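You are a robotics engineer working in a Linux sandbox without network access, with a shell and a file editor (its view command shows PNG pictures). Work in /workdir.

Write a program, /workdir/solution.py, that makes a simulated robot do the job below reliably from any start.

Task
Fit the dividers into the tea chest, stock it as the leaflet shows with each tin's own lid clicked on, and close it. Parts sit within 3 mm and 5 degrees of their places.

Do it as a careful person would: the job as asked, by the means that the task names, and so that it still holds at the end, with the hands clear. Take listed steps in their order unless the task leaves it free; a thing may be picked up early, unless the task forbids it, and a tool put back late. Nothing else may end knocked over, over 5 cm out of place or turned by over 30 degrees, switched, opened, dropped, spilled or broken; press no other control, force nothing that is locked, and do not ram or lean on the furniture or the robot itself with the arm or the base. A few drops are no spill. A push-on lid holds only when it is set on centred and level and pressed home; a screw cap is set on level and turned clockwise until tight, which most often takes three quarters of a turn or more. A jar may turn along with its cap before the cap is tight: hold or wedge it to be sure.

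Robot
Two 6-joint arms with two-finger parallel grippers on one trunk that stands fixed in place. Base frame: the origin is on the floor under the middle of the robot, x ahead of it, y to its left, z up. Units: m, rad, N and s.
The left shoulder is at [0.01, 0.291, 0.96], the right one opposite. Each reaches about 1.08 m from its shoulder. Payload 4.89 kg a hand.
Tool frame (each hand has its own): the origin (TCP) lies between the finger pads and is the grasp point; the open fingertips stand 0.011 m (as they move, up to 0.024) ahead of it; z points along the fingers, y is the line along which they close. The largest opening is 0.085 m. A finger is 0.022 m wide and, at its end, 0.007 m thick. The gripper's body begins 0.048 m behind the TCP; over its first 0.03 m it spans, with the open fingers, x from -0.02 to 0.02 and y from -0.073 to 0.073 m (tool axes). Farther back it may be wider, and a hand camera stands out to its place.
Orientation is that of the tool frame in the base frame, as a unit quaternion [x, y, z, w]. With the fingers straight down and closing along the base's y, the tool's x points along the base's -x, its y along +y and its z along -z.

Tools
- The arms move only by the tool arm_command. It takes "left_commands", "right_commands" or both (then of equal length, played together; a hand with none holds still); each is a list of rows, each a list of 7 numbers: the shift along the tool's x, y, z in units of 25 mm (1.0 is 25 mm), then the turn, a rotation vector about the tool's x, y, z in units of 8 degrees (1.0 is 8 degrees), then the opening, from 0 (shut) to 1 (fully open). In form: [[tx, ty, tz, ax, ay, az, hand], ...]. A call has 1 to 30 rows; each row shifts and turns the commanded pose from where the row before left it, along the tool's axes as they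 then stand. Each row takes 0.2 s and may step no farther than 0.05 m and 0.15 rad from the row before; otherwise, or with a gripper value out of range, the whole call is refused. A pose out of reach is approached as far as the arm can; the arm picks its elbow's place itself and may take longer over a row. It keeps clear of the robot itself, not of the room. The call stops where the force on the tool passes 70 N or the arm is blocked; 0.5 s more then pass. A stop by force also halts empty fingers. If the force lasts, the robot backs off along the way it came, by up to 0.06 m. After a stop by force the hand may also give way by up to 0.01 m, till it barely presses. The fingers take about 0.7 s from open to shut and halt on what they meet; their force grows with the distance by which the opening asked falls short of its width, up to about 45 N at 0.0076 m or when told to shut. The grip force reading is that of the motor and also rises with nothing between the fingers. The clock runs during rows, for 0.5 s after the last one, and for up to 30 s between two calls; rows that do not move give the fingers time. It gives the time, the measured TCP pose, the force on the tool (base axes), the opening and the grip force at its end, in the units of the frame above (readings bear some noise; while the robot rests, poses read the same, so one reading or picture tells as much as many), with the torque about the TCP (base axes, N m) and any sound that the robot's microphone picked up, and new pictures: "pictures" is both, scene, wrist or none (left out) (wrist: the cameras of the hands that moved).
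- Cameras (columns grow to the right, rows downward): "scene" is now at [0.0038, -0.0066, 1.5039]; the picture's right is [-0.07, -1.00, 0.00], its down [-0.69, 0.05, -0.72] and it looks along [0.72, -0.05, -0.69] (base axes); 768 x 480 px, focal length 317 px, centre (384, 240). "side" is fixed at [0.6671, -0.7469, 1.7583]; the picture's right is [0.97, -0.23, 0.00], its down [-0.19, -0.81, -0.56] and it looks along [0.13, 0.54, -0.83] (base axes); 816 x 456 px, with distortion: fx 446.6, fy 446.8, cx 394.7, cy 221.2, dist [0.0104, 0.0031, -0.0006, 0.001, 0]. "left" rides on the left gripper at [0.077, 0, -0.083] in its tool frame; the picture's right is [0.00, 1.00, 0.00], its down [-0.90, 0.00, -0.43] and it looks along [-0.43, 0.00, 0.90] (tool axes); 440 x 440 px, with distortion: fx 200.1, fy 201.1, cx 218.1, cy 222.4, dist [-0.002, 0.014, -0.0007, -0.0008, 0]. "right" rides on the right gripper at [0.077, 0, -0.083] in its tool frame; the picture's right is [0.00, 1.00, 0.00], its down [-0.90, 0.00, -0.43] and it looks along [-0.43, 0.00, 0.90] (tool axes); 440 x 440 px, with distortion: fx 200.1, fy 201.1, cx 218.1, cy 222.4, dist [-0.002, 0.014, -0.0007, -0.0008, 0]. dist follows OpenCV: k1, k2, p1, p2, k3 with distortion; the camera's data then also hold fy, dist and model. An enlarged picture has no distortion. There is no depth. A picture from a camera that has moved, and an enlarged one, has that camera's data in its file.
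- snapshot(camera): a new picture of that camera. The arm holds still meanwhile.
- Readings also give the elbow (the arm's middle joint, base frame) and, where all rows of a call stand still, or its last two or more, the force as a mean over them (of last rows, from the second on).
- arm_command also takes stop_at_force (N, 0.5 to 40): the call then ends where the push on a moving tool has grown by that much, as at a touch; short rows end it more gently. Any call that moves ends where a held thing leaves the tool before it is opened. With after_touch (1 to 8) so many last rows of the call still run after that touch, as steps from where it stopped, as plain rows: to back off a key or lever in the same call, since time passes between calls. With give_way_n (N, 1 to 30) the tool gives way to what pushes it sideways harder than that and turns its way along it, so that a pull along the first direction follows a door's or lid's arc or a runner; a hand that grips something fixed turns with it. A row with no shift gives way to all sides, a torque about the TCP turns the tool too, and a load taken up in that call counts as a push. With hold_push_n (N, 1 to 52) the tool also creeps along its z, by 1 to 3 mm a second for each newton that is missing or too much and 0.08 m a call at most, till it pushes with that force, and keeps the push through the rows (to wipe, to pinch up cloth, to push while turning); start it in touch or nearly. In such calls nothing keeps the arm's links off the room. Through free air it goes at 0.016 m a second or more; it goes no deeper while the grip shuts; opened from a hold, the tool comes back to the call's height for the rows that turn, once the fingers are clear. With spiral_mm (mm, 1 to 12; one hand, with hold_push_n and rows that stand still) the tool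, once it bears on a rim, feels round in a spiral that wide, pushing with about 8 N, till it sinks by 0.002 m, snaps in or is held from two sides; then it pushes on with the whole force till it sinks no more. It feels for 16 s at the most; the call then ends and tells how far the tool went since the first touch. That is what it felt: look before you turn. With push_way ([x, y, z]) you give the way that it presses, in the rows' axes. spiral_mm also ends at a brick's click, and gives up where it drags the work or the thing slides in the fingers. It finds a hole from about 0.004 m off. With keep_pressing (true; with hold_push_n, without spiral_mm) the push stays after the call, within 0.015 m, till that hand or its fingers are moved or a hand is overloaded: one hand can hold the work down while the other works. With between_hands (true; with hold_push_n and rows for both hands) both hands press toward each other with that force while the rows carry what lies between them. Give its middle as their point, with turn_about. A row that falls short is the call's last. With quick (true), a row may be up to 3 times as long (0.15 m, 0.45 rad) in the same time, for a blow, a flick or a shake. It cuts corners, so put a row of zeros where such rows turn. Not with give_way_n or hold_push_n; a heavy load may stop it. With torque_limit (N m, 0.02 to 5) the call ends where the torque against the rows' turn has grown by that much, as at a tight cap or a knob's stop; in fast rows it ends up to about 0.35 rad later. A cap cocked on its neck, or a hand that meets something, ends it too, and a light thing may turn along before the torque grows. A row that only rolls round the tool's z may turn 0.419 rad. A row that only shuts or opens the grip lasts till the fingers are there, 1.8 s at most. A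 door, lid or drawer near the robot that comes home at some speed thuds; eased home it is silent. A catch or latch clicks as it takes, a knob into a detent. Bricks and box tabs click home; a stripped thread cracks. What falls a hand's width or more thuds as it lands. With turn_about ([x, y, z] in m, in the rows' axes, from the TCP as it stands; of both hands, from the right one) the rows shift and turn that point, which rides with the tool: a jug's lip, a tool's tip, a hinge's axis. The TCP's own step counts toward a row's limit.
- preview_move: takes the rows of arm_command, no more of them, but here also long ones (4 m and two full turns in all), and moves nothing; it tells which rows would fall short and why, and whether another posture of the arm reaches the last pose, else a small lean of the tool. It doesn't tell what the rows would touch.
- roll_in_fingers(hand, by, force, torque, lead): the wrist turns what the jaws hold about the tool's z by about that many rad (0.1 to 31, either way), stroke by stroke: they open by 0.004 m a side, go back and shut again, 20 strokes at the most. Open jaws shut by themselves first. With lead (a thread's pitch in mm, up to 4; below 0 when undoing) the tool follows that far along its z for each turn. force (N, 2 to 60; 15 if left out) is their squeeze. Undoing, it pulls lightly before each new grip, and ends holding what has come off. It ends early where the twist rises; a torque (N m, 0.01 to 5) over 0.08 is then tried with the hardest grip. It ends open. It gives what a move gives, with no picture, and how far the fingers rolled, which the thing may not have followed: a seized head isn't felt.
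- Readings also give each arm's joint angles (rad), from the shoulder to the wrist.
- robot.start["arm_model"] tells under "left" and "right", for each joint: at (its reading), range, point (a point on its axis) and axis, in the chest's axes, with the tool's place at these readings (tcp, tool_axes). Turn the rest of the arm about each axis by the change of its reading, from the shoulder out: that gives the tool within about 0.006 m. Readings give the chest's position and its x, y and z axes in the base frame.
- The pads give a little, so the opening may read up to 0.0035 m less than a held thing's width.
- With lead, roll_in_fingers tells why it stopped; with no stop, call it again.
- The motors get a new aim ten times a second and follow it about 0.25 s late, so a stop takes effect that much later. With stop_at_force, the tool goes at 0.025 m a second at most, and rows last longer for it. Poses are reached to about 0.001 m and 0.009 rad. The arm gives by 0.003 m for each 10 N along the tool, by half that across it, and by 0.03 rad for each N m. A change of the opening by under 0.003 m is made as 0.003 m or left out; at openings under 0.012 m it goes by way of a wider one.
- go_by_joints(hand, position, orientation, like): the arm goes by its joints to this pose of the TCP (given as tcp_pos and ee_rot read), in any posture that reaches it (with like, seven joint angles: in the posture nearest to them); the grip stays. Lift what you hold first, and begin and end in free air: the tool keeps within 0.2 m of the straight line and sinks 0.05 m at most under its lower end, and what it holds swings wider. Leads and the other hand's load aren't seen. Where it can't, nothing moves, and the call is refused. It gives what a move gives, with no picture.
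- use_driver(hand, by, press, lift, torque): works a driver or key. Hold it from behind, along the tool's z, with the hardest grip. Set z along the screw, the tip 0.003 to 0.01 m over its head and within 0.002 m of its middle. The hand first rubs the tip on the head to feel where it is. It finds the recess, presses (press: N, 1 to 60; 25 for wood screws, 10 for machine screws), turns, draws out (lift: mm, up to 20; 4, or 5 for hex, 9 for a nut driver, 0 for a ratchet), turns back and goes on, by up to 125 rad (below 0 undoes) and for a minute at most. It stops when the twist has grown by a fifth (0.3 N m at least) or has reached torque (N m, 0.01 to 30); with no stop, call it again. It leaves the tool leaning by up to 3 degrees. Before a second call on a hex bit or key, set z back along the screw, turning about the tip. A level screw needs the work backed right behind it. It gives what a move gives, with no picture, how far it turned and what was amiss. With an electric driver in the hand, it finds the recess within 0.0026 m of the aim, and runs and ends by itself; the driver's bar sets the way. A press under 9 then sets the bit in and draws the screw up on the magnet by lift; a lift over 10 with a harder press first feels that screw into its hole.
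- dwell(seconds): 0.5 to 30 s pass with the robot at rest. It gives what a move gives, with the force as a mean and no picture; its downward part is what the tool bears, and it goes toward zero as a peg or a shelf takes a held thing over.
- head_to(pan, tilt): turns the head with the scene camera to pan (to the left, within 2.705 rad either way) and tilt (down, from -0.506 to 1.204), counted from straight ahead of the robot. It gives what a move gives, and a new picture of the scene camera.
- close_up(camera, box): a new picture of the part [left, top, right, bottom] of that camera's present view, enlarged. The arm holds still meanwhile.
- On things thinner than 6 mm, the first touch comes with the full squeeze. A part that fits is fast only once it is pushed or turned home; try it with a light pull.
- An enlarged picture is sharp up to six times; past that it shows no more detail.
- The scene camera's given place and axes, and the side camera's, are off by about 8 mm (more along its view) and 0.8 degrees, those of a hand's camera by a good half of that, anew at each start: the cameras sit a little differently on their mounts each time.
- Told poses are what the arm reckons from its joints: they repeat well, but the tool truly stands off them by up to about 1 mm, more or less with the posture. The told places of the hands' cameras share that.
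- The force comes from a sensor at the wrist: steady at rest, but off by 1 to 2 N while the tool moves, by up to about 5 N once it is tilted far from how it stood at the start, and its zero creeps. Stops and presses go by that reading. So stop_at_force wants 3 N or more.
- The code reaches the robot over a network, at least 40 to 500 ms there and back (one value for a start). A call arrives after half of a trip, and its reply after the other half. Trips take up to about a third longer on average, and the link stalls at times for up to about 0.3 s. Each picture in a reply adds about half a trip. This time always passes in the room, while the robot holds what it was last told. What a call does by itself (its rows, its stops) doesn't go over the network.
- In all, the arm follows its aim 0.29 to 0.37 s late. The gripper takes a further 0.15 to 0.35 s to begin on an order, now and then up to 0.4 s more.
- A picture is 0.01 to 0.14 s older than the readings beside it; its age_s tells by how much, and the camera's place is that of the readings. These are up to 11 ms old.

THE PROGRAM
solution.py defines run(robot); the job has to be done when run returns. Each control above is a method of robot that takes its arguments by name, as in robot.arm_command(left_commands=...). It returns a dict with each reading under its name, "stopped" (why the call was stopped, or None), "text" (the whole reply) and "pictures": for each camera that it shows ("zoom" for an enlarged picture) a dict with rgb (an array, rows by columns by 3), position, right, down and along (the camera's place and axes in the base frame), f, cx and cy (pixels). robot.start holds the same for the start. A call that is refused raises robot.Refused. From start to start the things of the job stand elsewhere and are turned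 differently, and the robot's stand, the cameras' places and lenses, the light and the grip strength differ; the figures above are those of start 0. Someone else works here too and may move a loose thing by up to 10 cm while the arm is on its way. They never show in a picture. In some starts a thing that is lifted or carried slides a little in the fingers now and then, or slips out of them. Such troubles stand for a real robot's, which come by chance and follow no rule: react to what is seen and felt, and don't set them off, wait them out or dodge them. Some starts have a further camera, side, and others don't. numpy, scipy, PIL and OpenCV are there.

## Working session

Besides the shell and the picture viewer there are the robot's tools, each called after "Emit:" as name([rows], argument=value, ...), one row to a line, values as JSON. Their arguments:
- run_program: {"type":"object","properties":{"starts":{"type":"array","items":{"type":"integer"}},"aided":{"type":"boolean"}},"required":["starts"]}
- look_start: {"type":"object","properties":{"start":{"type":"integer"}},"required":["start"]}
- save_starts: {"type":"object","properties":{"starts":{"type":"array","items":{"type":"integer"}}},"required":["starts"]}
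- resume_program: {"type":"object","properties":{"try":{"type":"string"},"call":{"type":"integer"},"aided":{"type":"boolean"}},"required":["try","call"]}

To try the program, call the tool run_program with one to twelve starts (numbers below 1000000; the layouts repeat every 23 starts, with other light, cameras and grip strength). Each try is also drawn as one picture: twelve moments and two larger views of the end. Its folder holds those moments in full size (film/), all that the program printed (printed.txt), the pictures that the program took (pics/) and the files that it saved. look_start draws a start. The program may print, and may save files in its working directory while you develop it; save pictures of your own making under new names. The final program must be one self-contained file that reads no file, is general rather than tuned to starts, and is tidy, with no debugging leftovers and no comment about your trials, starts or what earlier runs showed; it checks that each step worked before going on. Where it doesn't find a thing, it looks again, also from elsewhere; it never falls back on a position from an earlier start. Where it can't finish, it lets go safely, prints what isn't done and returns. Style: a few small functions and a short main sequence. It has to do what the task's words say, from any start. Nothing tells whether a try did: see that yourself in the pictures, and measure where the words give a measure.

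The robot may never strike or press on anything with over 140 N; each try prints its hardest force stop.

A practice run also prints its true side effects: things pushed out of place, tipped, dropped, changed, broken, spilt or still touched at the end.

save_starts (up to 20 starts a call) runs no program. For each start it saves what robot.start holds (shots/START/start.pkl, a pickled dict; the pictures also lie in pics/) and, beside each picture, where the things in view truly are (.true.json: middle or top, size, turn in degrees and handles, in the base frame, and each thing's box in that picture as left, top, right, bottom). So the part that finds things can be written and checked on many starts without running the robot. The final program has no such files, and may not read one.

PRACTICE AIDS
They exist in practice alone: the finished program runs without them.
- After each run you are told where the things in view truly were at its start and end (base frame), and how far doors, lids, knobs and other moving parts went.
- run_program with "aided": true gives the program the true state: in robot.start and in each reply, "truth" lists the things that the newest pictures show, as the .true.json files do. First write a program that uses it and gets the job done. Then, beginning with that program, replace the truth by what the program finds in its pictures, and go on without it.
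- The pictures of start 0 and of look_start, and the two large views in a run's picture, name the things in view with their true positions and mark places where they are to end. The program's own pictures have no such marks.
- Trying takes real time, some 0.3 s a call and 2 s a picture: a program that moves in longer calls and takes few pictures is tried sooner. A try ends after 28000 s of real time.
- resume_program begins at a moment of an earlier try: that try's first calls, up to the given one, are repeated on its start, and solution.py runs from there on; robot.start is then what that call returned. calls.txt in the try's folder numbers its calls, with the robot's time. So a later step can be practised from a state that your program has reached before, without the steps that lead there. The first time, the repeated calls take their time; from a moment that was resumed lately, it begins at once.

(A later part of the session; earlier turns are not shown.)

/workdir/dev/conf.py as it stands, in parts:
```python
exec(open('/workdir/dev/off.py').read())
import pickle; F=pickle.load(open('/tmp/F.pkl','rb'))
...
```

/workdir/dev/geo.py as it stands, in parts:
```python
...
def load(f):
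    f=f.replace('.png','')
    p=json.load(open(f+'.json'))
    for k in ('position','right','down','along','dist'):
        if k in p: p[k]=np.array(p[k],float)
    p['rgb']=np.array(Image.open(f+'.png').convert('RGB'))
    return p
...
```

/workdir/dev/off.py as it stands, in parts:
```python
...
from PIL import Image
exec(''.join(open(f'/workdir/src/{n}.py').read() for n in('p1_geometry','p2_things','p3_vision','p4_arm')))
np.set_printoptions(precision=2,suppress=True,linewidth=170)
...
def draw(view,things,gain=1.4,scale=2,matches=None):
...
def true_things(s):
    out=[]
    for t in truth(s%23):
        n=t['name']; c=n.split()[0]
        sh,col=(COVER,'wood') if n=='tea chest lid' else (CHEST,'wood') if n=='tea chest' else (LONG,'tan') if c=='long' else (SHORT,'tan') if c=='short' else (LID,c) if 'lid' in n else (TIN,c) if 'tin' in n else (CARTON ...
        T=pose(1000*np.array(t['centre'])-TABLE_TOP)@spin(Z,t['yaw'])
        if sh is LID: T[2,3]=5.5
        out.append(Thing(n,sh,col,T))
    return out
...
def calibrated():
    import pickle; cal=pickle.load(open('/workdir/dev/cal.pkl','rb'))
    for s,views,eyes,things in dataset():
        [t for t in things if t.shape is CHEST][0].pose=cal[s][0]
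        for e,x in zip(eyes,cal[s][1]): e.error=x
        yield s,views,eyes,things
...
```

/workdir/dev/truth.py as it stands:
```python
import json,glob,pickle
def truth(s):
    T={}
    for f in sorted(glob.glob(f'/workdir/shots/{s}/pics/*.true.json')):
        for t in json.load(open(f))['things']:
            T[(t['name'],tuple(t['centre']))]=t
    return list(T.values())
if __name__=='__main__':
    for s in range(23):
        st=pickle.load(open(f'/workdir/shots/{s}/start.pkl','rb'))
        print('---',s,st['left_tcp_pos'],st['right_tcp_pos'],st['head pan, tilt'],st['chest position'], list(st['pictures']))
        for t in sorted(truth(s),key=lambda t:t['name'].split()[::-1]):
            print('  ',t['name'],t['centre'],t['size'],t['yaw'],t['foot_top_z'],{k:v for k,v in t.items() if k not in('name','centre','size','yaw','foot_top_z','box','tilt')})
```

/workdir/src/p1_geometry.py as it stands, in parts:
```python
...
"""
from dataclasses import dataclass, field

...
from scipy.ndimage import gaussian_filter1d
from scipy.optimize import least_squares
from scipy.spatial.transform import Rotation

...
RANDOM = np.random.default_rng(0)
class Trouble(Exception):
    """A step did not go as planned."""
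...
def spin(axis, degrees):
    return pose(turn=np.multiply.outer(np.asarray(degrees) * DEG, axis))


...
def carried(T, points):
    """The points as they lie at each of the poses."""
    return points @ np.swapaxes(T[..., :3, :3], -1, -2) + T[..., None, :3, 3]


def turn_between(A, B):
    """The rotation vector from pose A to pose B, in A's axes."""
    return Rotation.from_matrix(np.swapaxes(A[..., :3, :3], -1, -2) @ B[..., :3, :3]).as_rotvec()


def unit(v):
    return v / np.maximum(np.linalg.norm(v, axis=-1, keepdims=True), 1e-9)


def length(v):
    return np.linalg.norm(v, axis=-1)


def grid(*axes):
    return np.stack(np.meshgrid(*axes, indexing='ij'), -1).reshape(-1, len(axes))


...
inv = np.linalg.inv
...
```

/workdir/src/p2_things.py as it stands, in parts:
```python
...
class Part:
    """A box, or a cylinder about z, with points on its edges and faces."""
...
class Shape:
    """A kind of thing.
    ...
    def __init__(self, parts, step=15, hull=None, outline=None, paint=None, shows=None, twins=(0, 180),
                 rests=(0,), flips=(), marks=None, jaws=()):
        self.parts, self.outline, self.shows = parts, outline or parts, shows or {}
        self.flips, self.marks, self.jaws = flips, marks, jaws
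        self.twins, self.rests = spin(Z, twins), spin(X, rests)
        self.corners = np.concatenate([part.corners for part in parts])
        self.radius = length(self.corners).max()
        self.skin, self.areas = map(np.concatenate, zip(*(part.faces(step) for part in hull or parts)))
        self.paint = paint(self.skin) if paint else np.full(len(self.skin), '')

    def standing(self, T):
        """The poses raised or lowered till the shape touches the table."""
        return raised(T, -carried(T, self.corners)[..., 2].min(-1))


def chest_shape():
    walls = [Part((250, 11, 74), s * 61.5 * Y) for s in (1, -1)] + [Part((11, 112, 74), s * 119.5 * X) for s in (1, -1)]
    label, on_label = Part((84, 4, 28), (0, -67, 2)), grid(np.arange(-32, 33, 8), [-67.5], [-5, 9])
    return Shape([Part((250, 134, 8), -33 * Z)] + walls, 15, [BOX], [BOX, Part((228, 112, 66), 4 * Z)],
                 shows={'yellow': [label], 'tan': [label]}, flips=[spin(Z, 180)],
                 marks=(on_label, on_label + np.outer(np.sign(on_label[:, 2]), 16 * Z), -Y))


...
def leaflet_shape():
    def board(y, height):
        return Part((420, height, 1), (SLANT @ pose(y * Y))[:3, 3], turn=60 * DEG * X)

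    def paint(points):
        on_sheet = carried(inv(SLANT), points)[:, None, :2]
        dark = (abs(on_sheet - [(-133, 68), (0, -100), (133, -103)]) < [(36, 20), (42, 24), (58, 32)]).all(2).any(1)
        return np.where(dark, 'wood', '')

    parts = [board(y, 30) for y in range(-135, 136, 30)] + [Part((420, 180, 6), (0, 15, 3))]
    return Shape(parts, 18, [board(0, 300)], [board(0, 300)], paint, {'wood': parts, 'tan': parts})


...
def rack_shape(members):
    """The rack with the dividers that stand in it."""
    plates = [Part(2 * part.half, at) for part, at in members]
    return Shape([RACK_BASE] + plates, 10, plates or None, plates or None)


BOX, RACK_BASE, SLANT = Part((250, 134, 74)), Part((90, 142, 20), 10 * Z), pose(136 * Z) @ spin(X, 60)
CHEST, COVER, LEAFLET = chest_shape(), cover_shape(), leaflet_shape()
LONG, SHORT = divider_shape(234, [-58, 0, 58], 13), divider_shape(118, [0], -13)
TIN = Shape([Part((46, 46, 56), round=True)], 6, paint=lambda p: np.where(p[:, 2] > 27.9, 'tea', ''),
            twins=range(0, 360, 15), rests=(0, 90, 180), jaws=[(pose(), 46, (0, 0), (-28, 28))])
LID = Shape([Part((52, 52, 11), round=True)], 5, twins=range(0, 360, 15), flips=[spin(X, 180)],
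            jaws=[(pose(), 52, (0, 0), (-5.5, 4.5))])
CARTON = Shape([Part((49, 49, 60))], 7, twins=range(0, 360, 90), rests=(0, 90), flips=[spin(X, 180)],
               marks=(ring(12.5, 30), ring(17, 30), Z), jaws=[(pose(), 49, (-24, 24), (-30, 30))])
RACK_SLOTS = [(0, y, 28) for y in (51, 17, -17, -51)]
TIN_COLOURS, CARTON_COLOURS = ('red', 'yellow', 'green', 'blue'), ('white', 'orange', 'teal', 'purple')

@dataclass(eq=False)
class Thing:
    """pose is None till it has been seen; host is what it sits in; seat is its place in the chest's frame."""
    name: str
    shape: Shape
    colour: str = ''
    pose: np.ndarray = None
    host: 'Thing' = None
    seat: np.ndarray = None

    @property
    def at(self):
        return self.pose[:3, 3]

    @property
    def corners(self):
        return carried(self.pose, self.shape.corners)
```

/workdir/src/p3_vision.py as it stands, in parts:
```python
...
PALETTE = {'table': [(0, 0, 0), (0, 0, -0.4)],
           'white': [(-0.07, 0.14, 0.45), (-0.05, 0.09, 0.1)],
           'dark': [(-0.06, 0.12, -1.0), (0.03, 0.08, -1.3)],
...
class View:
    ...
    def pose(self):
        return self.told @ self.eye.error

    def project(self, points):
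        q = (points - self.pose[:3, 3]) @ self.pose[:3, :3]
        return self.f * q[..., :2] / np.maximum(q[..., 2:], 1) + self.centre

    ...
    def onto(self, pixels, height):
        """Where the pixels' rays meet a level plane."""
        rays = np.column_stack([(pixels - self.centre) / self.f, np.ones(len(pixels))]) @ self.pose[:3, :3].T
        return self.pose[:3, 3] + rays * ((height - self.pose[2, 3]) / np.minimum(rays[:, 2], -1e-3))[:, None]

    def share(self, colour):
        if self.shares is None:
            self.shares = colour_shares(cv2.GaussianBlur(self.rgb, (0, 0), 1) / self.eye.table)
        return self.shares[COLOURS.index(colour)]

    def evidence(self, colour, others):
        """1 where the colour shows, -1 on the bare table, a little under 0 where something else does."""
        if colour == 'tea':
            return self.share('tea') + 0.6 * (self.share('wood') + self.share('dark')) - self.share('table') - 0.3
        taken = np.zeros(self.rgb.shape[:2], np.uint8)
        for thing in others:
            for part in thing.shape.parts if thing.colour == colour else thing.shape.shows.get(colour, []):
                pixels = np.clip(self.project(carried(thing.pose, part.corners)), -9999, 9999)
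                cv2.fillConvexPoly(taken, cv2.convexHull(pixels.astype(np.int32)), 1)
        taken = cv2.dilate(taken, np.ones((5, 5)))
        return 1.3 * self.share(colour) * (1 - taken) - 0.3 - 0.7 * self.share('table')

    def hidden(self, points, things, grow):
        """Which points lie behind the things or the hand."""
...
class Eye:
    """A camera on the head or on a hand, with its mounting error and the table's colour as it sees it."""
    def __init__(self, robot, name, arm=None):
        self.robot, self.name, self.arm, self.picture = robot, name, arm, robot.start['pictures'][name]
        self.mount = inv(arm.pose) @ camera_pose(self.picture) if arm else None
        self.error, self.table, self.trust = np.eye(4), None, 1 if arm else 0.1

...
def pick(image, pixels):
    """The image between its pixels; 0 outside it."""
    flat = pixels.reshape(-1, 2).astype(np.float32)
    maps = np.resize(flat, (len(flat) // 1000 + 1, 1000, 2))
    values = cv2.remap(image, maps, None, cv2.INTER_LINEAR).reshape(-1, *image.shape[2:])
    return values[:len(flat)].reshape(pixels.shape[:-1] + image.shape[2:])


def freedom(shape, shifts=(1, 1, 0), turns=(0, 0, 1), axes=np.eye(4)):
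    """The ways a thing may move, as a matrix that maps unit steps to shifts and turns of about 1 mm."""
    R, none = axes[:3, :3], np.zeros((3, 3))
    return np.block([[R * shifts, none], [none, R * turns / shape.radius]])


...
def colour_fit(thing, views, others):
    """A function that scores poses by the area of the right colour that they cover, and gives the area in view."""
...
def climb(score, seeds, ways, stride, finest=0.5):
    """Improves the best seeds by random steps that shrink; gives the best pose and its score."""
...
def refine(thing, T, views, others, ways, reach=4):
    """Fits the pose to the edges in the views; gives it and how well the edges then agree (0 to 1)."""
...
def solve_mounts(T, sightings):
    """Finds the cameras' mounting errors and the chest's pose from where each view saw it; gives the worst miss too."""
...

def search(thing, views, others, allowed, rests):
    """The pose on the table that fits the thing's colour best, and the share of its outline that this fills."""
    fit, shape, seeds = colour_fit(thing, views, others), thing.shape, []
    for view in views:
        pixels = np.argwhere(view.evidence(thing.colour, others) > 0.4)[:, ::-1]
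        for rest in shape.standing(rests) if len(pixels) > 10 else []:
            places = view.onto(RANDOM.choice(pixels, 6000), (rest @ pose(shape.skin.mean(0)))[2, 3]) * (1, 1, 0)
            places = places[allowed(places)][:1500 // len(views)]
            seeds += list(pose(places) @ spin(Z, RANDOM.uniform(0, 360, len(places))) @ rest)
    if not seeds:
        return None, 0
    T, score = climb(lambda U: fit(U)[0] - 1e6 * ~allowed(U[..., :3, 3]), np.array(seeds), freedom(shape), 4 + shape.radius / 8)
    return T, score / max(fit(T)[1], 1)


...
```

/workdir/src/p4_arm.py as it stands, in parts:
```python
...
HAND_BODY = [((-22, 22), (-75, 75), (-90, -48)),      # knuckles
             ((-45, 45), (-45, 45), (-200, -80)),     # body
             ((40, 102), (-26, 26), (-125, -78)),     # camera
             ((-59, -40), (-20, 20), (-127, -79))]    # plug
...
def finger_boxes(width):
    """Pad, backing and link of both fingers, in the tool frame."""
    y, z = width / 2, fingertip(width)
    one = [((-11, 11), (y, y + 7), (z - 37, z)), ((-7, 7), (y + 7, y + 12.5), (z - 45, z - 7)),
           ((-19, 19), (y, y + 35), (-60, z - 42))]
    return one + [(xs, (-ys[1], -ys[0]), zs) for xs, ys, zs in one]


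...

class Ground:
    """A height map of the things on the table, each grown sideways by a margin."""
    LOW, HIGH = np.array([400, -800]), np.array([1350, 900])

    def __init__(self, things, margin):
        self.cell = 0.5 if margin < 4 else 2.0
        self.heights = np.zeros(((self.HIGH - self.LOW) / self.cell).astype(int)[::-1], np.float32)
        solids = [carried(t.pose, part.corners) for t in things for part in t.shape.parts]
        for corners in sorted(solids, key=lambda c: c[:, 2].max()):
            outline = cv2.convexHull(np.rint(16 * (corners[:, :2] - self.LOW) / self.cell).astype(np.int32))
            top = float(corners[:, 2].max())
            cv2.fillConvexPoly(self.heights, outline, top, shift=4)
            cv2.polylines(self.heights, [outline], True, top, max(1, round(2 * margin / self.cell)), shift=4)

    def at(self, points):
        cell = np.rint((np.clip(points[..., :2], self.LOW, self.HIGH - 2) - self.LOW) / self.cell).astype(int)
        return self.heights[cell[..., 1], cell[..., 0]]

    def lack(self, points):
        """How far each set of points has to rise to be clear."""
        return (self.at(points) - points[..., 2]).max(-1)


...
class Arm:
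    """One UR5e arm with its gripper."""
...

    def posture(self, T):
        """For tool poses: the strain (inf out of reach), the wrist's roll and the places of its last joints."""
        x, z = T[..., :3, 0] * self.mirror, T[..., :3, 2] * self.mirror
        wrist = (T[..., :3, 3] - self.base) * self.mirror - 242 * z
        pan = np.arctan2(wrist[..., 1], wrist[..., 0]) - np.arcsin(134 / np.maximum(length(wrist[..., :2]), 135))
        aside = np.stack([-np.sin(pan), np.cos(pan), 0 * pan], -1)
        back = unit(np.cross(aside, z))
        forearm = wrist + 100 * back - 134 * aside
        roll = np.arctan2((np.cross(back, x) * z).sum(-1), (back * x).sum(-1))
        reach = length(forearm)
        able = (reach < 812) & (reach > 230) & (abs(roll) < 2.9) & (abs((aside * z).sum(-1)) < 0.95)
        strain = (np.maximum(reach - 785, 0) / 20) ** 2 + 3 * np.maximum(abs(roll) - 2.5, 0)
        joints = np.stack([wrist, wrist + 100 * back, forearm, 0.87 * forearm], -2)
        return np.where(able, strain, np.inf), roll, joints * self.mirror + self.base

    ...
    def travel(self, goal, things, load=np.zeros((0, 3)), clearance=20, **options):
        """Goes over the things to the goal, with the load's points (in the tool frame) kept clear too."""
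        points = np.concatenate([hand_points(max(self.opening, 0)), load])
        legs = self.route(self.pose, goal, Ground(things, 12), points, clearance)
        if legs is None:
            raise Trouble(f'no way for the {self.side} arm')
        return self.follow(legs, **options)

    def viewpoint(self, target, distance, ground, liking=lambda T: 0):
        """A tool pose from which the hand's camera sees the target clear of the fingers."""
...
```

```bash
cd /workdir && python3 - <<'E'
s=open('src/p3_vision.py').read()
s=s.replace("'white': [(-0.07, 0.14, 0.45), (-0.05, 0.09, 0.1)]","'white': [(-0.07, 0.13, 0.85), (-0.07, 0.14, 0.45), (-0.05, 0.09, 0.1)]")
s=s.replace("return self.share('tea') + 0.6 * (self.share('wood') + self.share('dark')) - self.share('table') - 0.3","return sum(map(self.share, ('tea', 'wood', 'tan', 'dark'))) - 0.3 - 0.7 * self.share('table')")
a=s.index('def search(')
s=s[:a]+'''def search(thing, views, others, allowed, rest):
    """The pose, lying as rest does, that fits the thing's colour best; None where the colour does not show."""
    fit, seeds = colour_fit(thing, views, others), []
    for view in views:
        pixels = np.argwhere(view.evidence(thing.colour, others) > 0.4)[:, ::-1]
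        if len(pixels) > 10:
            places = view.onto(RANDOM.choice(pixels, 8000), (rest @ pose(thing.shape.skin.mean(0)))[2, 3]) * (1, 1, 0)
            seeds += list(places[allowed(places)][:1200 // len(views)])
    if not seeds:
        return None
    seeds = pose(seeds) @ spin(Z, RANDOM.uniform(0, 360, len(seeds))) @ rest
    return climb(lambda T: fit(T)[0] - 1e6 * ~allowed(T[..., :3, 3]), seeds, freedom(thing.shape), 4 + thing.shape.radius / 8)[0]


@dataclass
class Sighting:
    """A pose with the share of its outline that has the right colour, and the agreement of its edges."""
    pose: np.ndarray
    fill: float
    edges: float

    @property
    def worth(self):
        return self.fill + self.edges


def sighting(thing, T, views, others, ways, reach=4):
    T, edges = refine(thing, T, views, others, ways, reach)
    score, area = colour_fit(thing, views, others)(T)
    return Sighting(T, score / max(area, 100), edges)


def mark_votes(thing, views, others):
    """For the thing's pose and its flips: whether the marks show where they then would be; 0 where out of sight."""
    on, beside, facing = thing.shape.marks
    votes = np.zeros(1 + len(thing.shape.flips))
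    for i, T in enumerate([thing.pose] + [thing.pose @ flip for flip in thing.shape.flips]):
        for view in views:
            spots = carried(T, np.stack([on, beside]))
            pixels, slant = view.project(spots), unit(view.pose[:3, 3] - spots[0]) @ T[:3, :3] @ facing
            seen = (slant > 0.2) & (view.inside(pixels, 2) & ~view.hidden(spots.reshape(-1, 3), others, 2).reshape(2, -1)).all(0)
            marked, plain = pick(view.share(thing.colour), pixels)
            votes[i] += (seen * slant * plain * (1 - 2 * marked)).mean()
    return votes


'''
open('src/p3_vision.py','w').write(s)
s=open('src/p2_things.py').read()
s=s.replace("marks=(on_label, on_label + np.outer(np.sign(on_label[:, 2]), 16 * Z), -Y))","marks=(on_label, on_label + np.outer(np.sign(on_label[:, 2]), 16 * Z), -Y))")
s=s.replace("self.twins, self.rests = spin(Z, twins), spin(X, rests)\n        self.corners = np.concatenate([part.corners for part in parts])\n","self.corners = np.concatenate([part.corners for part in parts])\n        self.twins, self.rests = spin(Z, twins), self.standing(spin(X, rests))\n")
open('src/p2_things.py','w').write(s)
E
cat > src/p5_bench.py <<'E'
# ---------------------------------------------------------------- the bench

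WORK_AREA = grid((560, 1150), (-640, 700), (0, 80))
LID_MARKS = [(-21, 3), (-5, -1), (11, -5), (27, -9)]                    # on the leaflet, step 5
CARTON_MARKS = [(107, -8), (123.5, -12), (140, -16), (156, -20)]        # step 6


class Bench:
    """The arms, the cameras and what is known of the things on the table."""

    def __init__(self, robot):
        self.robot, self.head, self.arms = robot, Eye(robot, 'scene'), [Arm(robot, 'left'), Arm(robot, 'right')]
        self.chest, self.leaflet = Thing('tea chest', CHEST, 'wood'), Thing('leaflet', LEAFLET, 'white')
        self.cover, self.rack = Thing('tea chest lid', COVER, 'wood'), Thing('rack', Shape([RACK_BASE]), 'wood')
        self.dividers = [Thing('long divider', LONG, 'tan', host=self.rack)]
        self.dividers += [Thing(f'short divider {n}', SHORT, 'tan', host=self.rack) for n in (1, 2, 3)]
        self.cartons = {c: Thing(f'{c} tea bag carton', CARTON, c) for c in CARTON_COLOURS}
        self.tins = {c: Thing(f'{c} tea tin', TIN, c) for c in TIN_COLOURS}
        self.lids = {c: Thing(f'{c} tin lid', LID, c) for c in TIN_COLOURS}
        self.things = [self.chest, self.leaflet, self.cover, self.rack, *self.dividers,
                       *self.cartons.values(), *self.tins.values(), *self.lids.values()]
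        self.table = None

    def known(self, *but):
        return [t for t in self.things if t.pose is not None and t not in but]

    def put(self, thing, T):
        """Notes the thing's new pose; what sits in it goes along."""
        for rider in self.known():
            if rider.host is thing:
                rider.pose = T @ inv(thing.pose) @ rider.pose
        thing.pose = T

    def on_table(self, points, margin=0):
        normals, offsets = self.table[:, :2], self.table[:, 2]
        inside = (points[..., :2] @ normals.T + offsets < -margin).all(-1)
        return inside & (points[..., 0] < WORK_AREA[:, 0].max()) & (points[..., 1] < WORK_AREA[:, 1].max())

    def look(self, eye, points):
        view = eye.look(points, [arm.hand for arm in self.arms if eye.arm in (None, arm)])
        if eye.table is None:
            bare = grid(np.arange(640, 1000, 8), np.arange(-400, 500, 8), [0])
            bare = bare[view.inside(view.project(bare)) & ~view.hidden(bare, self.known(), 12)]
            eye.table = np.median(pick(view.rgb, view.project(bare)), 0)
        return view

    def look_at(self, eye, thing, margin=12):
        return self.look(eye, (thing.corners[:, None] + grid((-margin, margin), (-margin, margin), [0])).reshape(-1, 3))

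    def park(self):
        for arm in self.arms:
            if length((arm.pose - arm.home)[:3, 3]) > 20:
                arm.travel(arm.home, self.known())

    def find_table(self):
        self.head.picture = self.robot.head_to(pan=0.04, tilt=0.62)['pictures']['scene']
        view = self.look(self.head, WORK_AREA)
        _, labels, stats, _ = cv2.connectedComponentsWithStats(cv2.erode(np.uint8(view.share('table') > 0.6), np.ones((3, 3))))
        top = np.argwhere(labels == 1 + stats[1:, cv2.CC_STAT_AREA].argmax())[:, ::-1]
        self.table = ConvexHull(view.onto(top, 0)[:, :2]).equations - (0, 0, 25)

    def find(self, thing, views, rests=None, near=None):
        """The best sighting of the thing on the table, at its known pose or elsewhere; None where there is none."""
        others, ways = [t for t in self.known(thing) if t.host is not thing], freedom(thing.shape)
        blocked = Ground([t for t in others if t.host is None], 4)

        def allowed(points):
            close = True if near is None else length((points - near)[..., :2]) < 160
            return self.on_table(points) & close & (blocked.at(points) == 0)

        found = [] if thing.pose is None else [sighting(thing, thing.pose, views, self.known(thing), ways)]
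        for rest in thing.shape.rests[:1] if rests is None else rests:
            if (T := search(thing, views, others, allowed, rest)) is not None:
                found += [sighting(thing, T, views, self.known(thing), ways, reach) for reach in (4, 4 + thing.shape.radius / 6)]
        found = [s for s in found if s.fill > 0.1 and s.edges > 0.3 and self.on_table(s.pose[:3, 3])]
        return max(found, key=lambda s: s.worth, default=None)

    def find_rack(self, views):
        """Finds the rack by the dividers that stand in it."""
        members = [(d, slot) for d, slot in zip(self.dividers, RACK_SLOTS) if d.host is self.rack]
        whole = Thing('rack', rack_shape([(d.shape.parts[0], slot) for d, slot in members]), 'tan' if members else 'wood', self.rack.pose)
        for thing in [self.rack] + [d for d, _ in members]:
            thing.pose = None
        seen = self.find(whole, views)
        self.rack.pose = seen.pose if seen else whole.pose
        for divider, slot in members if self.rack.pose is not None else []:
            divider.pose = self.rack.pose @ pose(slot)

    def survey(self):
        """Looks over the table with the head's camera and notes what has moved."""
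        self.park()
        views = [self.look(self.head, WORK_AREA)]
        for thing in self.things:
            if thing is self.rack:
                self.find_rack(views)
            elif thing.host is None and (seen := self.find(thing, views)):
                if thing.pose is None or length(seen.pose[:3, 3] - thing.at) > 7:
                    self.put(thing, nearest_twin(thing, seen.pose))

    def sight_chest(self, view):
        """The chest's pose as this view alone has it, with all its six freedoms."""
        others = self.known(self.chest)
        T = search(self.chest, [view], others, lambda p: length((p - self.chest.at)[..., :2]) < 130, CHEST.rests[0])
        starts = [self.chest.pose] + ([] if T is None else 2 * [nearest_twin(self.chest, T)])
        T, _ = max((refine(self.chest, T, [view], [], freedom(CHEST, (1, 1, 1), (0.1, 0.1, 0.4)), 20) for T in starts),
                   key=lambda fit: fit[1])
        T, _ = refine(self.chest, T, [view], [], freedom(CHEST, (1, 1, 1), (1, 1, 1)), 3)
        return refine(self.chest, T, [view], [], 3 * freedom(CHEST, (1, 1, 1), (1, 1, 1)), 0)

    def view_chest(self, arm, liking):
        arm.travel(arm.viewpoint(self.chest.at, 270, Ground(self.known(), 12), liking), self.known())
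        return self.look_at(arm.eye, self.chest, 25)

    def calibrate(self):
        """Finds how the cameras really sit by looking at the chest from several sides; gives those views."""
        for _ in range(3):
            views = [self.look_at(self.head, self.chest, 40)]
            for arm in self.arms:
                views += [self.view_chest(arm, lambda T: 4 * abs(arm.posture(T)[1] - roll)) for roll in (-2.2, -0.7, 0.7, 2.2)]
                self.park()
            fits = [(view, *self.sight_chest(view)) for view in views]
            fits = [(view, T) for view, T, edges in fits if edges > 0.5]
            enough = all(sum(view.eye is eye for view, _ in fits) >= n for eye, n in
                         [(self.head, 1)] + [(arm.eye, 3) for arm in self.arms])
            if enough:
                self.chest.pose, worst = solve_mounts(self.chest.pose, fits)
                if worst < 3:
                    return views
            self.survey()
        raise Trouble('the views of the chest do not agree')

    def find_front(self, views):
        """Turns the chest's frame so that its label is on the -y side."""
        for side in (1, -1, 1, -1, None):
            front, back = mark_votes(self.chest, views, self.known(self.chest))
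            if abs(front - back) > 0.3:
                self.chest.pose = self.chest.pose @ spin(Z, 180 * (back > front))
                return
            if side:
                arm = self.arms[0]
                views.append(self.view_chest(arm, lambda T: 8 * abs(
                    unit((T @ arm.eye.mount)[:, :3, 3] - self.chest.at) @ self.chest.pose[:3, 1] - 0.7 * side)))
        raise Trouble("the chest's label does not show")

    def read_leaflet(self):
        """The colours of the tins and of the cartons, from left to right as the leaflet has them."""
        spots = grid(np.arange(-4, 5, 2), np.arange(-2, 5, 2))
        sheet = np.array([[(x + dx, y + dy, 0) for dx, dy in spots] for x, y in LID_MARKS + CARTON_MARKS])
        view = self.look_at(self.head, self.leaflet)
        self.leaflet.pose = sighting(self.leaflet, self.leaflet.pose, [view], self.known(self.leaflet), freedom(LEAFLET), 10).pose
        pixels = view.project(carried(self.leaflet.pose @ SLANT, sheet))
        rows = []
        for colours, marks in ((TIN_COLOURS, pixels[:4]), (CARTON_COLOURS, pixels[4:])):
            shares = np.array([pick(view.share(c), marks).mean(1) for c in colours]).T
            places, order = linear_sum_assignment(-shares)
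            if np.sort(shares[places, order])[1] < 0.25:
                raise Trouble('the leaflet cannot be read')
            rows.append([colours[i] for i in order])
        return rows


def nearest_twin(thing, T):
    """Of the poses that look like T, the one nearest to the thing's known pose."""
    if thing.pose is None:
        return T
    twins = T @ thing.shape.twins
    return twins[length(turn_between(thing.pose, twins)).argmin()]


E
python3 - <<'E'
s=open('/workdir/src/p1_geometry.py').read().replace('import least_squares\nfrom scipy.spatial','import least_squares, linear_sum_assignment\nfrom scipy.spatial import ConvexHull\nfrom scipy.spatial').replace('dataclass, field','dataclass\nfrom functools import lru_cache'); open('/workdir/src/p1_geometry.py','w').write(s)
s=open('/workdir/src/p2_things.py').read().replace("paint, {'wood': parts, 'tan': parts})","paint, {'wood': parts, 'tan': parts}, twins=[0])").replace("plates or None, plates or None)","plates or None, plates or None, twins=[0])"); open('/workdir/src/p2_things.py','w').write(s)
s=open('/workdir/src/p4_arm.py').read()
s=s.replace('''class Ground:''','''@lru_cache
def hand_shape(width):
    return Shape([Part(np.ptp(box, axis=1), np.mean(box, axis=1)) for box in finger_boxes(width) + HAND_BODY[:2]], 99)


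class Ground:''').replace('''    def posture(self''','''    @property
    def hand(self):
        return Thing('hand', hand_shape(max(0, round(self.opening))), pose=self.pose)

    def posture(self''')
open('/workdir/src/p4_arm.py','w').write(s)
s=open('/workdir/dev/off.py').read().replace("'p4_arm')","'p4_arm','p5_bench')"); open('/workdir/dev/off.py','w').write(s)
E
cat > dev/t_survey.py <<'E'
exec(open('/workdir/dev/off.py').read())
import pickle
class R: pass
ims=[]
for s,views,eyes,truths in calibrated():
    r=R(); r.start=pickle.load(open('/workdir/shots/0/start.pkl','rb')); r.head_to=lambda **k:{'pictures':{'scene':None}}
    b=Bench(r); b.park=lambda:0; b.look=lambda e,p:views[0]; t0=time.time()
    b.find_table(); b.survey(); out=[]
    for t in b.things:
        tr=[length(x.at-t.at) for x in truths if t.name.startswith(x.name) and t.pose is not None and x.shape is t.shape]
        if t.pose is None: out.append(t.name+' NONE')
        elif tr and min(tr)>4: out.append('%s %.0f'%(t.name,min(tr)))
    b.look=lambda e,p:views[3]
    try: rows=b.read_leaflet()
    except Trouble as e: rows=e
    b.chest.pose=[x for x in truths if x.shape is CHEST][0].pose
    print(s,'%.0fs'%(time.time()-t0),out,mark_votes(b.chest,views[4:],b.known(b.chest)),b.leaflet.at,*[''.join(c[0] for c in x) for x in rows])
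    if s in(28,30,46): ims.append(draw(views[0],b.things,scale=2)[100:700,100:1400])
sheet(ims[:3],1)
E
python3 dev/t_survey.py
```

```text
24 5s ['yellow tea tin 5'] [ 0.   -0.59] [1101.66  260.8     0.  ] bryg wotp
25 5s ['red tea tin 4', 'blue tea tin 5'] [ 0.  -0.1] [1101.79   83.01    0.  ] bryg wotp
26 5s ['yellow tea tin 5', 'green tea tin 4', 'blue tea tin 5', 'red tin lid 4', 'green tin lid 4'] [ 0.   -0.34] [1080.42   91.59    0.  ] bryg wotp
27 4s ['purple tea bag carton 4'] [0.62 0.  ] [1117.79    7.88    0.  ] bryg wotp
28 5s [] [0.59 0.  ] [1116.52  244.62    0.  ] bryg wotp
29 5s ['tea chest lid NONE', 'orange tea bag carton 4', 'yellow tea tin 4', 'blue tea tin 5', 'red tin lid 5', 'green tin lid 4'] [ 0.   -0.22] [1124.11  170.44    0.  ] bryg wotp
30 4s ['tea chest 11', 'green tin lid NONE'] [0. 0.] [1106.38  175.39    0.  ] bryg wotpTraceback (most recent call last):
  File "/workdir/dev/t_survey.py", line 17, in <module>
    print(s,'%.0fs'%(time.time()-t0),out,mark_votes(b.chest,views[4:],b.known(b.chest)),b.leaflet.at,*[''.join(c[0] for c in x) for x in rows])
                                                                                                                                         ^^^^
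TypeError: 'Trouble' object is not iterable
```

```bash
cd /workdir; ls -la . src dev; wc -l src/*
```

```text
.:
total 52
drwxr-xr-x  8 agent agent  4096 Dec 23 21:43 .
drwxr-xr-x 22 root  root   4096 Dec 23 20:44 ..
drwxr-xr-x  2 agent agent  4096 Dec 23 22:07 dev
drwxr-xr-x  2 agent agent  4096 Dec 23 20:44 pics
drwxr-xr-x 33 agent agent  4096 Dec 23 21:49 runs
drwxr-xr-x 25 agent agent  4096 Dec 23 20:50 shots
-rw-r--r--  1 agent agent 13117 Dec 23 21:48 solution.py
drwxr-xr-x  2 agent agent  4096 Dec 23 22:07 src
drwxr-xr-x  3 agent agent  4096 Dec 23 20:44 start0

dev:
total 9284
drwxr-xr-x 2 agent agent    4096 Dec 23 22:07 .
drwxr-xr-x 8 agent agent    4096 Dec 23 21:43 ..
-rw-r--r-- 1 agent agent    1969 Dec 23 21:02 base.py
-rw-r--r-- 1 agent agent    7898 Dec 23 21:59 cal.pkl
-rw-r--r-- 1 agent agent    1475 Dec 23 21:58 cal.py
-rw-r--r-- 1 agent agent     899 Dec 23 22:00 conf.py
-rw-r--r-- 1 agent agent    2144 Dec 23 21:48 gather.py
-rw-r--r-- 1 agent agent    1554 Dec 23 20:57 geo.py
-rw-r--r-- 1 agent agent 1281502 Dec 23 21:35 m.png
-rw-r--r-- 1 agent agent 2144359 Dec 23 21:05 m2.png
-rw-r--r-- 1 agent agent     423 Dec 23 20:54 mont.py
-rw-r--r-- 1 agent agent    3588 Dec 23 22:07 off.py
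-rw-r--r-- 1 agent agent 2948882 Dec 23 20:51 side0.png
-rw-r--r-- 1 agent agent 3061339 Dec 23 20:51 side1.png
-rw-r--r-- 1 agent agent    1794 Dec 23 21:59 stats.py
-rw-r--r-- 1 agent agent     637 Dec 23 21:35 t1.py
-rw-r--r-- 1 agent agent     106 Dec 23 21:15 t2.py
-rw-r--r-- 1 agent agent    1028 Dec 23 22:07 t_survey.py
-rw-r--r-- 1 agent agent     732 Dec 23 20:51 truth.py

src:
total 64
drwxr-xr-x 2 agent agent  4096 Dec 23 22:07 .
drwxr-xr-x 8 agent agent  4096 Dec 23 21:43 ..
-rw-r--r-- 1 agent agent  2300 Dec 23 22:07 p1_geometry.py
-rw-r--r-- 1 agent agent  8781 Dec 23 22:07 p2_things.py
-rw-r--r-- 1 agent agent 15525 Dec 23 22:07 p3_vision.py
-rw-r--r-- 1 agent agent  9119 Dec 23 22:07 p4_arm.py
-rw-r--r-- 1 agent agent  9323 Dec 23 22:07 p5_bench.py
   80 src/p1_geometry.py
  164 src/p2_things.py
  303 src/p3_vision.py
  183 src/p4_arm.py
  169 src/p5_bench.py
  899 total
```

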